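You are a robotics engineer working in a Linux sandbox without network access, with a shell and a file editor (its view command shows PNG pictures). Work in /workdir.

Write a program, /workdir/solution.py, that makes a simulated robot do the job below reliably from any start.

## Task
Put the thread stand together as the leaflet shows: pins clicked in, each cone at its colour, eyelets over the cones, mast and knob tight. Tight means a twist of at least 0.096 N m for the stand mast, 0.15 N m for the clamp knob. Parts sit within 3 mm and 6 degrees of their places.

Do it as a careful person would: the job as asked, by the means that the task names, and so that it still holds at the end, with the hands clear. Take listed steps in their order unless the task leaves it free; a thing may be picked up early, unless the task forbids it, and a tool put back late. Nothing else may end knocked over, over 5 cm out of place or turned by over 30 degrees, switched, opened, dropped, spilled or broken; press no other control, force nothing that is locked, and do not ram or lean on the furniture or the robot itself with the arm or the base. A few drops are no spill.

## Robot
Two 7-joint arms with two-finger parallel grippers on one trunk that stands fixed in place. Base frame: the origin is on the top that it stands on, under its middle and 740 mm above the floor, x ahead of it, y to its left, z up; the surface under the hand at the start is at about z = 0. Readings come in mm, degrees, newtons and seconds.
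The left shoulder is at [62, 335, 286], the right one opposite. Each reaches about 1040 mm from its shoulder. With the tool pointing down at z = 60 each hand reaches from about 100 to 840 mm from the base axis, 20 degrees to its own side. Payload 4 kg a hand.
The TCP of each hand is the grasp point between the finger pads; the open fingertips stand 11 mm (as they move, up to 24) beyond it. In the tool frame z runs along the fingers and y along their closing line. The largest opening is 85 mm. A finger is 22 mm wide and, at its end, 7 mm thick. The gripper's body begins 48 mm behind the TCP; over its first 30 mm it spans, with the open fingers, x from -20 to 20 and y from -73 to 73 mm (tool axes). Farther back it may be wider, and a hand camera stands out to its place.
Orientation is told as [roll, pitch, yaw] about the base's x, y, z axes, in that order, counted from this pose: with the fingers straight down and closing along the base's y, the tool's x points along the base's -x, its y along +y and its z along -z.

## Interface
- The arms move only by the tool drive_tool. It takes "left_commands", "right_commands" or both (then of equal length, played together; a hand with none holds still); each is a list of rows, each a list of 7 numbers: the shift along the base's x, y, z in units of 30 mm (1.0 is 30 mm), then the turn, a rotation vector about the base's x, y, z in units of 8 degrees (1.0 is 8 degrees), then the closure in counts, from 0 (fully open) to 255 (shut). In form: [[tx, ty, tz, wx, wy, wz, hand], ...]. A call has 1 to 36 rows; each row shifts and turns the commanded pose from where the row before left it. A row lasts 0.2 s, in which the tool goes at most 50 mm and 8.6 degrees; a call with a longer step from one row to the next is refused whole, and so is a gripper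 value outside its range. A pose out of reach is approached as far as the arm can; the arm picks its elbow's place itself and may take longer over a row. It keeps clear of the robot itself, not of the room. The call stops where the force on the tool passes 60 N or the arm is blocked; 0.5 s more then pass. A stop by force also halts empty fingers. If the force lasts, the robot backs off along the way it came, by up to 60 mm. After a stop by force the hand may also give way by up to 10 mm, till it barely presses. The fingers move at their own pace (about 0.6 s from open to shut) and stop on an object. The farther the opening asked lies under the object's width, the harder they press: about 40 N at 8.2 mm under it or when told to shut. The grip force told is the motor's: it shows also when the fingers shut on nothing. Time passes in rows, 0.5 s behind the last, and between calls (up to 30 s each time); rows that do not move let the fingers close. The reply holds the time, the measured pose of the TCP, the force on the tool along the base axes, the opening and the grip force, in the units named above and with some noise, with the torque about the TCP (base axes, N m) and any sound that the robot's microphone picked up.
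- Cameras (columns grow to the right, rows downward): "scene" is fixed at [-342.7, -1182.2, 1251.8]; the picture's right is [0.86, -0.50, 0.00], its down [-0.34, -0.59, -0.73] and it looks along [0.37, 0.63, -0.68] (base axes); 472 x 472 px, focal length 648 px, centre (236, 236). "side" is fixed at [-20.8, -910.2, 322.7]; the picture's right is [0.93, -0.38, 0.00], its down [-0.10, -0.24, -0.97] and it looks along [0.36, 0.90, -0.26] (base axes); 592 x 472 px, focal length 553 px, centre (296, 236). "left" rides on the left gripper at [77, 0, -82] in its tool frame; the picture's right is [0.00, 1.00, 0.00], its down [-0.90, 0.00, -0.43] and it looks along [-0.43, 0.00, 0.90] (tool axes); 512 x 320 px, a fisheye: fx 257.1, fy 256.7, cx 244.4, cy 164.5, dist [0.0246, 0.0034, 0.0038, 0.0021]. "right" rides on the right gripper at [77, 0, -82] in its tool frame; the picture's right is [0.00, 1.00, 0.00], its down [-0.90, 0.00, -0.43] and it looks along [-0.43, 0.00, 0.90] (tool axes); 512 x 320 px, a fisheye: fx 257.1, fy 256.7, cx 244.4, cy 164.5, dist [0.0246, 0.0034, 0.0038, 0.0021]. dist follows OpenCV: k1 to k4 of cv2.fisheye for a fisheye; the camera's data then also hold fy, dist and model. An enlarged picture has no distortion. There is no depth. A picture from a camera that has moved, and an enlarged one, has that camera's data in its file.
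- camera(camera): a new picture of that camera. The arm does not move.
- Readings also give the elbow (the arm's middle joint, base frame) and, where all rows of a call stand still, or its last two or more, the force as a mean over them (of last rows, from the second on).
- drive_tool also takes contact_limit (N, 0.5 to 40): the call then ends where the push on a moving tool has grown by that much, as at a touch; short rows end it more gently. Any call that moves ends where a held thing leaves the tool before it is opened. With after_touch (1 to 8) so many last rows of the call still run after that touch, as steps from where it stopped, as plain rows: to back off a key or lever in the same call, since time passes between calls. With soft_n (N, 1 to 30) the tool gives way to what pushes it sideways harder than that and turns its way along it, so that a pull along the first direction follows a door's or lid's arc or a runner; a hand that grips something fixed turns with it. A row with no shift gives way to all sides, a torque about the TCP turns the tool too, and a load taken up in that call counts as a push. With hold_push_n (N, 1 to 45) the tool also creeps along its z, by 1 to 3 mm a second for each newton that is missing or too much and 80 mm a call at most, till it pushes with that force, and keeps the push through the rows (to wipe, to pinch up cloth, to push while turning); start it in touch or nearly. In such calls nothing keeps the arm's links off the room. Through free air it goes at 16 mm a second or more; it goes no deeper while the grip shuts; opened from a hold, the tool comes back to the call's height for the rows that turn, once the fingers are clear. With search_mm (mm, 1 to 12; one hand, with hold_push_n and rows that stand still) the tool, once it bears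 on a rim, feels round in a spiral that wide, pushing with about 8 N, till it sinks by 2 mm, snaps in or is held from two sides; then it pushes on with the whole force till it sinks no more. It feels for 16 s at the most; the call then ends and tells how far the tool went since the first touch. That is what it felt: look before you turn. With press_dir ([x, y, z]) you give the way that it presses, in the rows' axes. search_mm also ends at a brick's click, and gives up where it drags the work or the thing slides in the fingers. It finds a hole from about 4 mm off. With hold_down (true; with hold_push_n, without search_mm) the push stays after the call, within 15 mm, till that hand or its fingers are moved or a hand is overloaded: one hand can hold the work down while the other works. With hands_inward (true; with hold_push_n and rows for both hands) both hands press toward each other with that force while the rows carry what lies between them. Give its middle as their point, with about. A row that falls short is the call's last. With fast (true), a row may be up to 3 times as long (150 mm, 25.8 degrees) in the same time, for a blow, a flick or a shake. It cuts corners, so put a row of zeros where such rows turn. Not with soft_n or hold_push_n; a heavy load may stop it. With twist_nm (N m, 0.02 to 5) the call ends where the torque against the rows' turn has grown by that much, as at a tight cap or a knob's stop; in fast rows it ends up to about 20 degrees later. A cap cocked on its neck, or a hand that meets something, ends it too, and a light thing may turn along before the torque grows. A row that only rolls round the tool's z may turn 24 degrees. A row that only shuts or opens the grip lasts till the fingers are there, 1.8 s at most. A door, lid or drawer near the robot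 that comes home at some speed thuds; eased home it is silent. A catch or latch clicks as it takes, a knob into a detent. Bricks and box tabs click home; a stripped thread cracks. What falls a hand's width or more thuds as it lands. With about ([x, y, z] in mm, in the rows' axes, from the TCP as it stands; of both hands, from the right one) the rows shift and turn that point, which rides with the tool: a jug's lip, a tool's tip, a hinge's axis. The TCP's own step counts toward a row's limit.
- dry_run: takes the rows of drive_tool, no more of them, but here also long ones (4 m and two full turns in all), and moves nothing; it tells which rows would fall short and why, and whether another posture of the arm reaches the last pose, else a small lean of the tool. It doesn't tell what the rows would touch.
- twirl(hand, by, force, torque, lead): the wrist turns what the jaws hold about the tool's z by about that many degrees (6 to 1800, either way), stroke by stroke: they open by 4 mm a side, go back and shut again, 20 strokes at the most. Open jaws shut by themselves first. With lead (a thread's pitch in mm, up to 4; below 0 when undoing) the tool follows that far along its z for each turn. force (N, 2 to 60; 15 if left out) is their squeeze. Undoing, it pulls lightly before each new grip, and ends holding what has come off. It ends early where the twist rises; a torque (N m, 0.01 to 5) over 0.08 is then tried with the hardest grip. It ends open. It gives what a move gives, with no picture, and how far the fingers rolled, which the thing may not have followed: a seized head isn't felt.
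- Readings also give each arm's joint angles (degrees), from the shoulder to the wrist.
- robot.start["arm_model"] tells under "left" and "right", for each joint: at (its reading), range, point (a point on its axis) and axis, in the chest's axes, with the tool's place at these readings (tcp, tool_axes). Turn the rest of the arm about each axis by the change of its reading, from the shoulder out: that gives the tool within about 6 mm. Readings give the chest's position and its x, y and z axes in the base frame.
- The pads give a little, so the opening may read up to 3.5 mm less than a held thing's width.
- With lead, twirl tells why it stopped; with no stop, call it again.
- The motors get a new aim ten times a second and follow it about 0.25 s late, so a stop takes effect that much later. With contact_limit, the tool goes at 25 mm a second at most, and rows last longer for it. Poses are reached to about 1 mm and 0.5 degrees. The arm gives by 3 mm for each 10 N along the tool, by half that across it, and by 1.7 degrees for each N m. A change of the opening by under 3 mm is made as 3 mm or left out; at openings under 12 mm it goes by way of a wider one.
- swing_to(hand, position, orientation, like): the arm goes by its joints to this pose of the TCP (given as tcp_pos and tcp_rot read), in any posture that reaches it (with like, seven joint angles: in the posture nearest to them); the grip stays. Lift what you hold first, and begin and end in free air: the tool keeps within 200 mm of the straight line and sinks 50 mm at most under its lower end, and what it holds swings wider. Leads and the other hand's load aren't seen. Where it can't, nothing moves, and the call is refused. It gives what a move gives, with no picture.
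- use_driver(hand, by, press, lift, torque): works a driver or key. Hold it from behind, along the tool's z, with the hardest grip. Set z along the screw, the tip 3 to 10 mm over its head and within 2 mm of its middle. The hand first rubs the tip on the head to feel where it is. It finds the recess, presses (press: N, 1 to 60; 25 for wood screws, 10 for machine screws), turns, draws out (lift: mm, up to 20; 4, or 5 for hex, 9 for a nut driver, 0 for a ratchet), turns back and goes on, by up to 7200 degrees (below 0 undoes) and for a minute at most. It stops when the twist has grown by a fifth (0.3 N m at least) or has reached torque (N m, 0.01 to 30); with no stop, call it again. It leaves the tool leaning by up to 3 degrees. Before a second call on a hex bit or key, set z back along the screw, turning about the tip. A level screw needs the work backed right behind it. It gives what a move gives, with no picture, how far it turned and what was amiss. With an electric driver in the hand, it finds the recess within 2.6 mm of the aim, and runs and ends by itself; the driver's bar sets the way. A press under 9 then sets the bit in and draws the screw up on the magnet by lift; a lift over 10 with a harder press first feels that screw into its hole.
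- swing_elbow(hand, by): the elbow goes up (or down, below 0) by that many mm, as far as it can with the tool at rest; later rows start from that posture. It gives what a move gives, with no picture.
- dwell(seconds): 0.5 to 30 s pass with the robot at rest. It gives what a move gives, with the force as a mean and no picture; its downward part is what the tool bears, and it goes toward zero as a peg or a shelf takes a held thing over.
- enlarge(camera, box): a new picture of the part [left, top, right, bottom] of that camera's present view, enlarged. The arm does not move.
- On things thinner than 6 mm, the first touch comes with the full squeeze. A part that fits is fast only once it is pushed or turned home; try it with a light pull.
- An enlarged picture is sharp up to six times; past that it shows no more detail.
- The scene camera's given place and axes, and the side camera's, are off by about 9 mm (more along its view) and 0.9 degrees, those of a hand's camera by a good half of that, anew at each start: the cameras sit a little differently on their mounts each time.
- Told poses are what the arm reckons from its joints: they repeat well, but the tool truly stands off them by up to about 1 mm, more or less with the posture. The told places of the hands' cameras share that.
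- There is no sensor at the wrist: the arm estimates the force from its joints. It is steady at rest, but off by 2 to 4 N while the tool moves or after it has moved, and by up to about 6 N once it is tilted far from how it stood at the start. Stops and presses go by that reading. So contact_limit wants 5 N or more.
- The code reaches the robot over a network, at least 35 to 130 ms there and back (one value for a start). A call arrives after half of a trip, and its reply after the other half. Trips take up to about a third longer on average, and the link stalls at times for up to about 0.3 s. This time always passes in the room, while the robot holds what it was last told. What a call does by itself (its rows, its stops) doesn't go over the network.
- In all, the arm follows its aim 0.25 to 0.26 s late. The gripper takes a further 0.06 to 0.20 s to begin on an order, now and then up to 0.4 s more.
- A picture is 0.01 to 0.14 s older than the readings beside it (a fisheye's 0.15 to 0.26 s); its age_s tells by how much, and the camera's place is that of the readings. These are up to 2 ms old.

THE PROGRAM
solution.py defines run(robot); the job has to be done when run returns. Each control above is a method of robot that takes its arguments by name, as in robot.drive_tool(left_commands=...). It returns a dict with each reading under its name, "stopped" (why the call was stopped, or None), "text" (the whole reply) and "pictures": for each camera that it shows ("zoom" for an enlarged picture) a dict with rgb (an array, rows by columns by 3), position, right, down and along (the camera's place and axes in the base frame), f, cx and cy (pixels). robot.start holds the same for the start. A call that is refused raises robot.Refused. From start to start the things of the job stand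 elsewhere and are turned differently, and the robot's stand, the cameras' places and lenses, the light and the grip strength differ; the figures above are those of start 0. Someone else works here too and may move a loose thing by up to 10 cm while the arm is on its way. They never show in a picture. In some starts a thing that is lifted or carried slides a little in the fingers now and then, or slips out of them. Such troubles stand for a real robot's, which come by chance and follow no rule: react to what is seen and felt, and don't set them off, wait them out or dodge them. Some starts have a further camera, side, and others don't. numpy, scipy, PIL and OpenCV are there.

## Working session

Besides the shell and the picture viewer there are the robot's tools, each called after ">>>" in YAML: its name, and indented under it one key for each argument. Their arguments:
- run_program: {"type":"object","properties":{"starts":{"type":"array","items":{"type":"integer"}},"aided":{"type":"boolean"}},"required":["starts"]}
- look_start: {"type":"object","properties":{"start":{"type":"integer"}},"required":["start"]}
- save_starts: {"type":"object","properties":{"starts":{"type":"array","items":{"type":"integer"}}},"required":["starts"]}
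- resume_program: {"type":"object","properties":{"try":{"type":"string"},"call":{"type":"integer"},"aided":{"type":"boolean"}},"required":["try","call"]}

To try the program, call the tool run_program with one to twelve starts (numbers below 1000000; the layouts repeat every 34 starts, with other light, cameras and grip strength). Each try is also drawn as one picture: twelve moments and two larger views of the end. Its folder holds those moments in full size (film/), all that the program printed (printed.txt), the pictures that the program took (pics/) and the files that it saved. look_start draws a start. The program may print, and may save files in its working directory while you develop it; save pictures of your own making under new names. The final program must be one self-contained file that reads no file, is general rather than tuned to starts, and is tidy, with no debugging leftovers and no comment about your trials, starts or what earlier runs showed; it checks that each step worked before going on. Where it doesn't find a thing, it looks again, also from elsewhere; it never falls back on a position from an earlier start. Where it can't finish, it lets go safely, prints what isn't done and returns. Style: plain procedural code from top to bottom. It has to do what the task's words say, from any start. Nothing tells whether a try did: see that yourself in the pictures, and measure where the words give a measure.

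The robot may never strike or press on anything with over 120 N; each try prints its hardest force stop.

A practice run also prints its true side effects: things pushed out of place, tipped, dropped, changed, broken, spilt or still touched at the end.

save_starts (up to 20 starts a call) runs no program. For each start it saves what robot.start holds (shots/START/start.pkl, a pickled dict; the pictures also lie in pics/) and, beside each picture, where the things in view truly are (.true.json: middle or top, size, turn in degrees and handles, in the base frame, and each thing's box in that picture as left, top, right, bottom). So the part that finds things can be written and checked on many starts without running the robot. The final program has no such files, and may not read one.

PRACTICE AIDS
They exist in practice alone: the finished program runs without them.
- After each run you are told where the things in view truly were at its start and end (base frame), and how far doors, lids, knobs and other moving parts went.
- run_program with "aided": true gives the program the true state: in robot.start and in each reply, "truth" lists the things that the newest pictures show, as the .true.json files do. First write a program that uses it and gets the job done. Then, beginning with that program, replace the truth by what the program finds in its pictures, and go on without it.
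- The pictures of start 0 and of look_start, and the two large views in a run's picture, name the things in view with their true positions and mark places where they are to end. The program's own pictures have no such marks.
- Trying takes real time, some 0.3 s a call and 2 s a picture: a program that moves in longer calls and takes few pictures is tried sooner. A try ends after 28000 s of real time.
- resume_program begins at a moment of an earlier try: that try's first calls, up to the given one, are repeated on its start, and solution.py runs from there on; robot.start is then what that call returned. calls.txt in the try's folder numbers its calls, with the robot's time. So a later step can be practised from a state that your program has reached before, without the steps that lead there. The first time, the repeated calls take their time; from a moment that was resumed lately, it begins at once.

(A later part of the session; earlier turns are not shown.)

>>> run_program:
  starts: [14,17,18,19,20,24,25,26,27,28]
  aided: true

```text
start 14: the program ran to its end; ended at 43 s after 34 calls; force stops 0; side effects: none; picture: runs/033_start14/film.png
truly, at the start (base frame, mm): stand base middle [234.0, -19.0, 17.0], turned 41.0 degrees; felt pad middle [204.0, -382.0, 5.0], turned -75.0 degrees; cone insert middle [128.0, 188.0, 22.0], turned -6.0 degrees; thread cone middle [480.0, 468.0, 54.0], turned 163.0 degrees; felt pad middle [437.0, -413.0, 5.0], turned -89.0 degrees; cone insert middle [203.0, 319.0, 22.0], turned -159.0 degrees; thread cone middle [364.0, 241.0, 54.0], turned 22.0 degrees; felt pad middle [242.0, -282.0, 5.0], turned 161.0 degrees; cone insert middle [252.0, 190.0, 22.0], turned -32.0 degrees; thread cone middle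 [259.0, 421.0, 54.0], turned -109.0 degrees; felt pad middle [407.0, -278.0, 5.0], turned -91.0 degrees; cone insert middle [246.0, 253.0, 22.0], turned 146.0 degrees; thread cone middle [347.0, 339.0, 54.0], turned -105.0 degrees; guide bar middle [485.0, -40.0, 5.0], turned -89.0 degrees; spool pin middle [495.0, -210.0, 56.0], turned 0.0 degrees; spool pin middle [495.0, -255.0, 56.0], turned 0.0 degrees
truly, at the end (base frame, mm): stand base middle [234.0, -19.0, 17.0], turned 41.0 degrees; felt pad middle [204.0, -382.0, 5.0], turned -75.0 degrees; cone insert middle [128.0, 188.0, 22.0], turned -6.0 degrees; thread cone middle [480.0, 468.0, 54.0], turned 163.0 degrees; felt pad middle [437.0, -413.0, 5.0], turned -89.0 degrees; cone insert middle [203.0, 319.0, 22.0], turned -159.0 degrees; thread cone middle [364.0, 241.0, 54.0], turned 22.0 degrees; felt pad middle [242.0, -282.0, 5.0], turned 161.0 degrees; cone insert middle [252.0, 190.0, 22.0], turned -32.0 degrees; thread cone middle [259.0, 421.0, 54.0], turned -109.0 degrees; felt pad middle [407.0, -278.0, 5.0], turned -91.0 degrees; cone insert middle [246.0, 253.0, 22.0], turned 146.0 degrees; thread cone middle [347.0, 339.0, 54.0], turned -105.0 degrees; guide bar middle [485.0, -40.0, 5.0], turned -89.0 degrees; spool pin middle [495.0, -210.0, 56.0], turned 0.0 degrees; spool pin middle [495.0, -255.0, 56.0], turned 0.0 degrees
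 = np.abs(into(job["base"]["pose"], points) - [0.0, 14.0, 0.0]) - [165.0, 58.0, np.inf]
                    ~~~~^^^^^^^^^^^^^^^^^^^^^^^^^^^^^
  File "solution.py", line 44, in into
    return (points - pose[0]) @ pose[1]
                     ~~~~^^^
TypeError: 'NoneType' object is not subscriptable
 real 34

start 17: the program ran to its end; ended at 48 s after 37 calls; force stops 0; side effects: none; picture: runs/033_start17/film.png
truly, at the start (base frame, mm): stand base middle [319.0, 59.0, 17.0], turned -92.0 degrees; felt pad middle [172.0, 10.0, 5.0], turned 95.0 degrees; cone insert middle [478.0, 275.0, 22.0], turned -111.0 degrees; thread cone middle [287.0, 613.0, 54.0], turned 138.0 degrees; felt pad middle [395.0, -372.0, 5.0], turned -145.0 degrees; cone insert middle [398.0, 496.0, 22.0], turned -140.0 degrees; thread cone middle [353.0, 314.0, 54.0], turned 73.0 degrees; felt pad middle [612.0, -218.0, 5.0], turned -25.0 degrees; cone insert middle [212.0, 477.0, 22.0], turned 45.0 degrees; thread cone middle [339.0, 412.0, 54.0], turned 7.0 degrees; felt pad middle [416.0, -168.0, 5.0], turned -43.0 degrees; cone insert middle [119.0, 239.0, 22.0], turned -1.0 degrees; thread cone middle [473.0, 421.0, 54.0], turned 22.0 degrees; guide bar middle [477.0, 89.0, 5.0], turned -97.0 degrees; spool pin middle [495.0, -110.0, 56.0], turned 0.0 degrees; spool pin middle [495.0, -155.0, 56.0], turned 0.0 degrees
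truly, at the end (base frame, mm): stand base middle [319.0, 59.0, 17.0], turned -92.0 degrees; felt pad middle [172.0, 10.0, 5.0], turned 95.0 degrees; cone insert middle [478.0, 275.0, 22.0], turned -111.0 degrees; thread cone middle [287.0, 613.0, 54.0], turned 138.0 degrees; felt pad middle [395.0, -372.0, 5.0], turned -145.0 degrees; cone insert middle [398.0, 496.0, 22.0], turned -140.0 degrees; thread cone middle [353.0, 314.0, 54.0], turned 73.0 degrees; felt pad middle [612.0, -218.0, 5.0], turned -25.0 degrees; cone insert middle [212.0, 477.0, 22.0], turned 45.0 degrees; thread cone middle [339.0, 412.0, 54.0], turned 7.0 degrees; felt pad middle [416.0, -168.0, 5.0], turned -43.0 degrees; cone insert middle [119.0, 239.0, 22.0], turned -1.0 degrees; thread cone middle [473.0, 421.0, 54.0], turned 22.0 degrees; guide bar middle [477.0, 89.0, 5.0], turned -97.0 degrees; spool pin middle [495.0, -110.0, 56.0], turned 0.0 degrees; spool pin middle [495.0, -155.0, 56.0], turned 0.0 degrees
 = np.abs(into(job["base"]["pose"], points) - [0.0, 14.0, 0.0]) - [165.0, 58.0, np.inf]
                    ~~~~^^^^^^^^^^^^^^^^^^^^^^^^^^^^^
  File "solution.py", line 44, in into
    return (points - pose[0]) @ pose[1]
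                     ~~~~^^^
TypeError: 'NoneType' object is not subscriptable
 real 37

start 18: the program ran to its end; ended at 43 s after 34 calls; force stops 0; side effects: none; picture: runs/033_start18/film.png
truly, at the start (base frame, mm): stand base middle [274.0, -15.0, 17.0], turned 121.0 degrees; felt pad middle [308.0, -268.0, 5.0], turned 10.0 degrees; cone insert middle [344.0, 361.0, 22.0], turned 110.0 degrees; thread cone middle [558.0, 415.0, 54.0], turned 67.0 degrees; felt pad middle [581.0, -368.0, 5.0], turned -36.0 degrees; cone insert middle [391.0, 250.0, 22.0], turned -105.0 degrees; thread cone middle [468.0, 185.0, 54.0], turned 147.0 degrees; felt pad middle [404.0, -309.0, 5.0], turned 61.0 degrees; cone insert middle [255.0, 226.0, 22.0], turned -37.0 degrees; thread cone middle [345.0, 450.0, 54.0], turned -33.0 degrees; felt pad middle [366.0, -420.0, 5.0], turned 119.0 degrees; cone insert middle [589.0, 301.0, 22.0], turned -138.0 degrees; thread cone middle [470.0, 366.0, 54.0], turned -89.0 degrees; guide bar middle [483.0, -29.0, 5.0], turned -90.0 degrees; spool pin middle [495.0, -210.0, 56.0], turned 0.0 degrees; spool pin middle [495.0, -255.0, 56.0], turned 0.0 degrees
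truly, at the end (base frame, mm): stand base middle [274.0, -15.0, 17.0], turned 121.0 degrees; felt pad middle [308.0, -268.0, 5.0], turned 10.0 degrees; cone insert middle [344.0, 361.0, 22.0], turned 110.0 degrees; thread cone middle [558.0, 415.0, 54.0], turned 67.0 degrees; felt pad middle [581.0, -368.0, 5.0], turned -36.0 degrees; cone insert middle [391.0, 250.0, 22.0], turned -105.0 degrees; thread cone middle [468.0, 185.0, 54.0], turned 147.0 degrees; felt pad middle [404.0, -309.0, 5.0], turned 61.0 degrees; cone insert middle [255.0, 226.0, 22.0], turned -37.0 degrees; thread cone middle [345.0, 450.0, 54.0], turned -33.0 degrees; felt pad middle [366.0, -420.0, 5.0], turned 119.0 degrees; cone insert middle [589.0, 301.0, 22.0], turned -138.0 degrees; thread cone middle [470.0, 366.0, 54.0], turned -89.0 degrees; guide bar middle [483.0, -29.0, 5.0], turned -90.0 degrees; spool pin middle [495.0, -210.0, 56.0], turned 0.0 degrees; spool pin middle [495.0, -255.0, 56.0], turned 0.0 degrees
 = np.abs(into(job["base"]["pose"], points) - [0.0, 14.0, 0.0]) - [165.0, 58.0, np.inf]
                    ~~~~^^^^^^^^^^^^^^^^^^^^^^^^^^^^^
  File "solution.py", line 44, in into
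    return (points - pose[0]) @ pose[1]
                     ~~~~^^^
TypeError: 'NoneType' object is not subscriptable
 real 36

start 19: the program ran to its end; ended at 49 s after 37 calls; force stops 0; side effects: none; picture: runs/033_start19/film.png
truly, at the start (base frame, mm): stand base middle [292.0, 83.0, 17.0], turned -89.0 degrees; felt pad middle [389.0, -409.0, 5.0], turned 151.0 degrees; cone insert middle [172.0, 58.0, 22.0], turned -122.0 degrees; thread cone middle [295.0, 467.0, 54.0], turned 79.0 degrees; felt pad middle [105.0, -196.0, 5.0], turned -129.0 degrees; cone insert middle [380.0, 479.0, 22.0], turned -23.0 degrees; thread cone middle [410.0, 279.0, 54.0], turned 6.0 degrees; felt pad middle [343.0, -161.0, 5.0], turned 22.0 degrees; cone insert middle [132.0, 247.0, 22.0], turned -28.0 degrees; thread cone middle [159.0, 493.0, 54.0], turned 180.0 degrees; felt pad middle [532.0, -341.0, 5.0], turned 103.0 degrees; cone insert middle [433.0, 412.0, 22.0], turned 100.0 degrees; thread cone middle [324.0, 325.0, 54.0], turned -25.0 degrees; guide bar middle [414.0, 100.0, 5.0], turned -90.0 degrees; spool pin middle [445.0, -110.0, 56.0], turned 0.0 degrees; spool pin middle [445.0, -155.0, 56.0], turned 0.0 degrees
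truly, at the end (base frame, mm): stand base middle [292.0, 83.0, 17.0], turned -89.0 degrees; felt pad middle [389.0, -409.0, 5.0], turned 151.0 degrees; cone insert middle [172.0, 58.0, 22.0], turned -122.0 degrees; thread cone middle [295.0, 467.0, 54.0], turned 79.0 degrees; felt pad middle [105.0, -196.0, 5.0], turned -129.0 degrees; cone insert middle [380.0, 479.0, 22.0], turned -23.0 degrees; thread cone middle [410.0, 279.0, 54.0], turned 6.0 degrees; felt pad middle [343.0, -161.0, 5.0], turned 22.0 degrees; cone insert middle [132.0, 247.0, 22.0], turned -28.0 degrees; thread cone middle [159.0, 493.0, 54.0], turned 180.0 degrees; felt pad middle [532.0, -341.0, 5.0], turned 103.0 degrees; cone insert middle [433.0, 412.0, 22.0], turned 100.0 degrees; thread cone middle [324.0, 325.0, 54.0], turned -25.0 degrees; guide bar middle [414.0, 100.0, 5.0], turned -90.0 degrees; spool pin middle [445.0, -110.0, 56.0], turned 0.0 degrees; spool pin middle [445.0, -155.0, 56.0], turned 0.0 degrees
 = np.abs(into(job["base"]["pose"], points) - [0.0, 14.0, 0.0]) - [165.0, 58.0, np.inf]
                    ~~~~^^^^^^^^^^^^^^^^^^^^^^^^^^^^^
  File "solution.py", line 44, in into
    return (points - pose[0]) @ pose[1]
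                     ~~~~^^^
TypeError: 'NoneType' object is not subscriptable
 real 39

start 20: the program ran to its end; ended at 45 s after 34 calls; force stops 0; side effects: none; picture: runs/033_start20/film.png
truly, at the start (base frame, mm): stand base middle [285.0, 30.0, 17.0], turned -90.0 degrees; felt pad middle [526.0, -304.0, 5.0], turned 41.0 degrees; cone insert middle [513.0, 443.0, 22.0], turned -11.0 degrees; thread cone middle [368.0, 459.0, 54.0], turned 88.0 degrees; felt pad middle [376.0, -262.0, 5.0], turned 81.0 degrees; cone insert middle [166.0, 345.0, 22.0], turned 66.0 degrees; thread cone middle [413.0, 249.0, 54.0], turned 170.0 degrees; felt pad middle [282.0, -318.0, 5.0], turned -153.0 degrees; cone insert middle [86.0, 47.0, 22.0], turned 21.0 degrees; thread cone middle [289.0, 378.0, 54.0], turned -5.0 degrees; felt pad middle [170.0, -178.0, 5.0], turned 133.0 degrees; cone insert middle [146.0, -47.0, 22.0], turned -28.0 degrees; thread cone middle [486.0, 337.0, 54.0], turned 108.0 degrees; guide bar middle [401.0, 38.0, 5.0], turned -89.0 degrees; spool pin middle [445.0, -160.0, 56.0], turned 0.0 degrees; spool pin middle [445.0, -205.0, 56.0], turned 0.0 degrees
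truly, at the end (base frame, mm): stand base middle [285.0, 30.0, 17.0], turned -90.0 degrees; felt pad middle [526.0, -304.0, 5.0], turned 41.0 degrees; cone insert middle [513.0, 443.0, 22.0], turned -11.0 degrees; thread cone middle [368.0, 459.0, 54.0], turned 88.0 degrees; felt pad middle [376.0, -262.0, 5.0], turned 81.0 degrees; cone insert middle [166.0, 345.0, 22.0], turned 66.0 degrees; thread cone middle [413.0, 249.0, 54.0], turned 170.0 degrees; felt pad middle [282.0, -318.0, 5.0], turned -153.0 degrees; cone insert middle [86.0, 47.0, 22.0], turned 21.0 degrees; thread cone middle [289.0, 378.0, 54.0], turned -5.0 degrees; felt pad middle [170.0, -178.0, 5.0], turned 133.0 degrees; cone insert middle [146.0, -47.0, 22.0], turned -28.0 degrees; thread cone middle [486.0, 337.0, 54.0], turned 108.0 degrees; guide bar middle [401.0, 38.0, 5.0], turned -89.0 degrees; spool pin middle [445.0, -160.0, 56.0], turned 0.0 degrees; spool pin middle [445.0, -205.0, 56.0], turned 0.0 degrees
 = np.abs(into(job["base"]["pose"], points) - [0.0, 14.0, 0.0]) - [165.0, 58.0, np.inf]
                    ~~~~^^^^^^^^^^^^^^^^^^^^^^^^^^^^^
  File "solution.py", line 44, in into
    return (points - pose[0]) @ pose[1]
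                     ~~~~^^^
TypeError: 'NoneType' object is not subscriptable
 real 34

start 24: the program ran to its end; ended at 43 s after 34 calls; force stops 0; side effects: none; picture: runs/033_start24/film.png
truly, at the start (base frame, mm): stand base middle [252.0, 47.0, 17.0], turned -88.0 degrees; felt pad middle [296.0, -196.0, 5.0], turned -159.0 degrees; cone insert middle [194.0, 287.0, 22.0], turned 114.0 degrees; thread cone middle [521.0, 569.0, 54.0], turned 133.0 degrees; felt pad middle [384.0, -52.0, 5.0], turned -100.0 degrees; cone insert middle [272.0, 268.0, 22.0], turned 116.0 degrees; thread cone middle [438.0, 339.0, 54.0], turned -11.0 degrees; felt pad middle [423.0, -268.0, 5.0], turned 129.0 degrees; cone insert middle [269.0, 348.0, 22.0], turned 103.0 degrees; thread cone middle [271.0, 474.0, 54.0], turned 103.0 degrees; felt pad middle [598.0, -238.0, 5.0], turned 122.0 degrees; cone insert middle [353.0, 613.0, 22.0], turned 177.0 degrees; thread cone middle [351.0, 333.0, 54.0], turned 33.0 degrees; guide bar middle [464.0, 150.0, 5.0], turned -90.0 degrees; spool pin middle [495.0, -60.0, 56.0], turned 0.0 degrees; spool pin middle [495.0, -105.0, 56.0], turned 0.0 degrees
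truly, at the end (base frame, mm): stand base middle [252.0, 47.0, 17.0], turned -88.0 degrees; felt pad middle [296.0, -196.0, 5.0], turned -159.0 degrees; cone insert middle [194.0, 287.0, 22.0], turned 114.0 degrees; thread cone middle [521.0, 569.0, 54.0], turned 133.0 degrees; felt pad middle [384.0, -52.0, 5.0], turned -100.0 degrees; cone insert middle [272.0, 268.0, 22.0], turned 116.0 degrees; thread cone middle [438.0, 339.0, 54.0], turned -11.0 degrees; felt pad middle [423.0, -268.0, 5.0], turned 129.0 degrees; cone insert middle [269.0, 348.0, 22.0], turned 103.0 degrees; thread cone middle [271.0, 474.0, 54.0], turned 103.0 degrees; felt pad middle [598.0, -238.0, 5.0], turned 122.0 degrees; cone insert middle [353.0, 613.0, 22.0], turned 177.0 degrees; thread cone middle [351.0, 333.0, 54.0], turned 33.0 degrees; guide bar middle [464.0, 150.0, 5.0], turned -90.0 degrees; spool pin middle [495.0, -60.0, 56.0], turned 0.0 degrees; spool pin middle [495.0, -105.0, 56.0], turned 0.0 degrees
 = np.abs(into(job["base"]["pose"], points) - [0.0, 14.0, 0.0]) - [165.0, 58.0, np.inf]
                    ~~~~^^^^^^^^^^^^^^^^^^^^^^^^^^^^^
  File "solution.py", line 44, in into
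    return (points - pose[0]) @ pose[1]
                     ~~~~^^^
TypeError: 'NoneType' object is not subscriptable
 real 34

start 25: the program ran to its end; ended at 49 s after 37 calls; force stops 0; side effects: none; picture: runs/033_start25/film.png
truly, at the start (base frame, mm): stand base middle [343.0, 65.0, 17.0], turned -90.0 degrees; felt pad middle [219.0, -232.0, 5.0], turned -167.0 degrees; cone insert middle [340.0, 320.0, 22.0], turned 175.0 degrees; thread cone middle [594.0, 435.0, 54.0], turned -49.0 degrees; felt pad middle [231.0, 125.0, 5.0], turned 84.0 degrees; cone insert middle [418.0, 536.0, 22.0], turned -4.0 degrees; thread cone middle [419.0, 298.0, 54.0], turned -156.0 degrees; felt pad middle [659.0, -190.0, 5.0], turned -114.0 degrees; cone insert middle [224.0, 469.0, 22.0], turned -80.0 degrees; thread cone middle [322.0, 481.0, 54.0], turned -91.0 degrees; felt pad middle [336.0, -228.0, 5.0], turned 96.0 degrees; cone insert middle [229.0, 205.0, 22.0], turned -160.0 degrees; thread cone middle [371.0, 392.0, 54.0], turned -19.0 degrees; guide bar middle [492.0, 99.0, 5.0], turned -85.0 degrees; spool pin middle [495.0, -110.0, 56.0], turned 0.0 degrees; spool pin middle [495.0, -155.0, 56.0], turned 0.0 degrees
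truly, at the end (base frame, mm): stand base middle [343.0, 65.0, 17.0], turned -90.0 degrees; felt pad middle [219.0, -232.0, 5.0], turned -167.0 degrees; cone insert middle [340.0, 320.0, 22.0], turned 175.0 degrees; thread cone middle [594.0, 435.0, 54.0], turned -49.0 degrees; felt pad middle [231.0, 125.0, 5.0], turned 84.0 degrees; cone insert middle [418.0, 536.0, 22.0], turned -4.0 degrees; thread cone middle [419.0, 298.0, 54.0], turned -156.0 degrees; felt pad middle [659.0, -190.0, 5.0], turned -114.0 degrees; cone insert middle [224.0, 469.0, 22.0], turned -80.0 degrees; thread cone middle [322.0, 481.0, 54.0], turned -91.0 degrees; felt pad middle [336.0, -228.0, 5.0], turned 96.0 degrees; cone insert middle [229.0, 205.0, 22.0], turned -160.0 degrees; thread cone middle [371.0, 392.0, 54.0], turned -19.0 degrees; guide bar middle [492.0, 99.0, 5.0], turned -85.0 degrees; spool pin middle [495.0, -110.0, 56.0], turned 0.0 degrees; spool pin middle [495.0, -155.0, 56.0], turned 0.0 degrees
 = np.abs(into(job["base"]["pose"], points) - [0.0, 14.0, 0.0]) - [165.0, 58.0, np.inf]
                    ~~~~^^^^^^^^^^^^^^^^^^^^^^^^^^^^^
  File "solution.py", line 44, in into
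    return (points - pose[0]) @ pose[1]
                     ~~~~^^^
TypeError: 'NoneType' object is not subscriptable
 real 37

start 26: the program ran to its end; ended at 45 s after 34 calls; force stops 0; side effects: none; picture: runs/033_start26/film.png
truly, at the start (base frame, mm): stand base middle [293.0, 127.0, 17.0], turned -93.0 degrees; felt pad middle [236.0, -273.0, 5.0], turned -106.0 degrees; cone insert middle [155.0, 117.0, 22.0], turned 138.0 degrees; thread cone middle [447.0, 601.0, 54.0], turned 19.0 degrees; felt pad middle [373.0, -399.0, 5.0], turned 16.0 degrees; cone insert middle [355.0, 585.0, 22.0], turned 110.0 degrees; thread cone middle [377.0, 357.0, 54.0], turned -6.0 degrees; felt pad middle [319.0, -129.0, 5.0], turned -11.0 degrees; cone insert middle [481.0, 439.0, 22.0], turned 23.0 degrees; thread cone middle [161.0, 406.0, 54.0], turned 47.0 degrees; felt pad middle [117.0, 20.0, 5.0], turned 81.0 degrees; cone insert middle [228.0, 596.0, 22.0], turned 21.0 degrees; thread cone middle [330.0, 455.0, 54.0], turned 5.0 degrees; guide bar middle [414.0, 150.0, 5.0], turned -90.0 degrees; spool pin middle [445.0, -60.0, 56.0], turned 0.0 degrees; spool pin middle [445.0, -105.0, 56.0], turned 0.0 degrees
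truly, at the end (base frame, mm): stand base middle [293.0, 127.0, 17.0], turned -93.0 degrees; felt pad middle [236.0, -273.0, 5.0], turned -106.0 degrees; cone insert middle [155.0, 117.0, 22.0], turned 138.0 degrees; thread cone middle [447.0, 601.0, 54.0], turned 19.0 degrees; felt pad middle [373.0, -399.0, 5.0], turned 16.0 degrees; cone insert middle [355.0, 585.0, 22.0], turned 110.0 degrees; thread cone middle [377.0, 357.0, 54.0], turned -6.0 degrees; felt pad middle [319.0, -129.0, 5.0], turned -11.0 degrees; cone insert middle [481.0, 439.0, 22.0], turned 23.0 degrees; thread cone middle [161.0, 406.0, 54.0], turned 47.0 degrees; felt pad middle [117.0, 20.0, 5.0], turned 81.0 degrees; cone insert middle [228.0, 596.0, 22.0], turned 21.0 degrees; thread cone middle [330.0, 455.0, 54.0], turned 5.0 degrees; guide bar middle [414.0, 150.0, 5.0], turned -90.0 degrees; spool pin middle [445.0, -60.0, 56.0], turned 0.0 degrees; spool pin middle [445.0, -105.0, 56.0], turned 0.0 degrees
 = np.abs(into(job["base"]["pose"], points) - [0.0, 14.0, 0.0]) - [165.0, 58.0, np.inf]
                    ~~~~^^^^^^^^^^^^^^^^^^^^^^^^^^^^^
  File "solution.py", line 44, in into
    return (points - pose[0]) @ pose[1]
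                     ~~~~^^^
TypeError: 'NoneType' object is not subscriptable
 real 36

start 27: the program ran to its end; ended at 50 s after 37 calls; force stops 0; side effects: none; picture: runs/033_start27/film.png
truly, at the start (base frame, mm): stand base middle [339.0, 83.0, 17.0], turned 91.0 degrees; felt pad middle [679.0, -306.0, 5.0], turned -31.0 degrees; cone insert middle [478.0, 382.0, 22.0], turned 120.0 degrees; thread cone middle [417.0, 587.0, 54.0], turned -43.0 degrees; felt pad middle [135.0, -206.0, 5.0], turned 113.0 degrees; cone insert middle [199.0, 199.0, 22.0], turned -22.0 degrees; thread cone middle [336.0, 309.0, 54.0], turned 180.0 degrees; felt pad middle [323.0, -374.0, 5.0], turned 11.0 degrees; cone insert middle [516.0, 309.0, 22.0], turned 158.0 degrees; thread cone middle [194.0, 450.0, 54.0], turned -178.0 degrees; felt pad middle [264.0, -140.0, 5.0], turned 106.0 degrees; cone insert middle [250.0, 303.0, 22.0], turned -105.0 degrees; thread cone middle [361.0, 431.0, 54.0], turned -17.0 degrees; guide bar middle [477.0, 117.0, 5.0], turned -79.0 degrees; spool pin middle [495.0, -110.0, 56.0], turned 0.0 degrees; spool pin middle [495.0, -155.0, 56.0], turned 0.0 degrees
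truly, at the end (base frame, mm): stand base middle [339.0, 83.0, 17.0], turned 91.0 degrees; felt pad middle [679.0, -306.0, 5.0], turned -31.0 degrees; cone insert middle [478.0, 382.0, 22.0], turned 120.0 degrees; thread cone middle [417.0, 587.0, 54.0], turned -43.0 degrees; felt pad middle [135.0, -206.0, 5.0], turned 113.0 degrees; cone insert middle [199.0, 199.0, 22.0], turned -22.0 degrees; thread cone middle [336.0, 309.0, 54.0], turned 180.0 degrees; felt pad middle [323.0, -374.0, 5.0], turned 11.0 degrees; cone insert middle [516.0, 309.0, 22.0], turned 158.0 degrees; thread cone middle [194.0, 450.0, 54.0], turned -178.0 degrees; felt pad middle [264.0, -140.0, 5.0], turned 106.0 degrees; cone insert middle [250.0, 303.0, 22.0], turned -105.0 degrees; thread cone middle [361.0, 431.0, 54.0], turned -17.0 degrees; guide bar middle [477.0, 117.0, 5.0], turned -79.0 degrees; spool pin middle [495.0, -110.0, 56.0], turned 0.0 degrees; spool pin middle [495.0, -155.0, 56.0], turned 0.0 degrees
 = np.abs(into(job["base"]["pose"], points) - [0.0, 14.0, 0.0]) - [165.0, 58.0, np.inf]
                    ~~~~^^^^^^^^^^^^^^^^^^^^^^^^^^^^^
  File "solution.py", line 44, in into
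    return (points - pose[0]) @ pose[1]
                     ~~~~^^^
TypeError: 'NoneType' object is not subscriptable
 real 38

start 28: the program ran to its end; ended at 48 s after 37 calls; force stops 0; side effects: none; picture: runs/033_start28/film.png
truly, at the start (base frame, mm): stand base middle [338.0, 22.0, 17.0], turned -89.0 degrees; felt pad middle [187.0, -97.0, 5.0], turned -31.0 degrees; cone insert middle [156.0, 409.0, 22.0], turned 121.0 degrees; thread cone middle [452.0, 505.0, 54.0], turned -24.0 degrees; felt pad middle [409.0, -479.0, 5.0], turned 16.0 degrees; cone insert middle [571.0, 344.0, 22.0], turned -19.0 degrees; thread cone middle [348.0, 289.0, 54.0], turned -23.0 degrees; felt pad middle [90.0, -176.0, 5.0], turned -54.0 degrees; cone insert middle [209.0, 203.0, 22.0], turned 120.0 degrees; thread cone middle [258.0, 305.0, 54.0], turned 167.0 degrees; felt pad middle [333.0, -253.0, 5.0], turned -172.0 degrees; cone insert middle [442.0, 398.0, 22.0], turned -172.0 degrees; thread cone middle [469.0, 286.0, 54.0], turned -10.0 degrees; guide bar middle [463.0, 44.0, 5.0], turned -93.0 degrees; spool pin middle [495.0, -160.0, 56.0], turned 0.0 degrees; spool pin middle [495.0, -205.0, 56.0], turned 0.0 degrees
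truly, at the end (base frame, mm): stand base middle [338.0, 22.0, 17.0], turned -89.0 degrees; felt pad middle [187.0, -97.0, 5.0], turned -31.0 degrees; cone insert middle [156.0, 409.0, 22.0], turned 121.0 degrees; thread cone middle [452.0, 505.0, 54.0], turned -24.0 degrees; felt pad middle [409.0, -479.0, 5.0], turned 16.0 degrees; cone insert middle [571.0, 344.0, 22.0], turned -19.0 degrees; thread cone middle [348.0, 289.0, 54.0], turned -23.0 degrees; felt pad middle [90.0, -176.0, 5.0], turned -54.0 degrees; cone insert middle [209.0, 203.0, 22.0], turned 120.0 degrees; thread cone middle [258.0, 305.0, 54.0], turned 167.0 degrees; felt pad middle [333.0, -253.0, 5.0], turned -172.0 degrees; cone insert middle [442.0, 398.0, 22.0], turned -172.0 degrees; thread cone middle [469.0, 286.0, 54.0], turned -10.0 degrees; guide bar middle [463.0, 44.0, 5.0], turned -93.0 degrees; spool pin middle [495.0, -160.0, 56.0], turned 0.0 degrees; spool pin middle [495.0, -205.0, 56.0], turned 0.0 degrees
 = np.abs(into(job["base"]["pose"], points) - [0.0, 14.0, 0.0]) - [165.0, 58.0, np.inf]
                    ~~~~^^^^^^^^^^^^^^^^^^^^^^^^^^^^^
  File "solution.py", line 44, in into
    return (points - pose[0]) @ pose[1]
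                     ~~~~^^^
TypeError: 'NoneType' object is not subscriptable
 real 36
```

```bash
cd /workdir && wc -l src/* && cat build.sh
```

```text
   14 src/00_head.py
  116 src/10_motion.py
   49 src/20_camera.py
  184 src/30_fit.py
  109 src/35_shapes.py
   31 src/40_calibrate.py
  167 src/45_table.py
  179 src/50_space.py
   95 src/55_moves.py
  237 src/60_search.py
   59 src/65_grip.py
  132 src/68_plan.py
  170 src/70_handle.py
  268 src/80_steps.py
 1810 total
#!/bin/bash
# build.sh [dev extra files...]: without arguments the final program
cd /workdir; cat src/*.py "$@" > solution.py; python3 -m py_compile solution.py && wc -l solution.py
```

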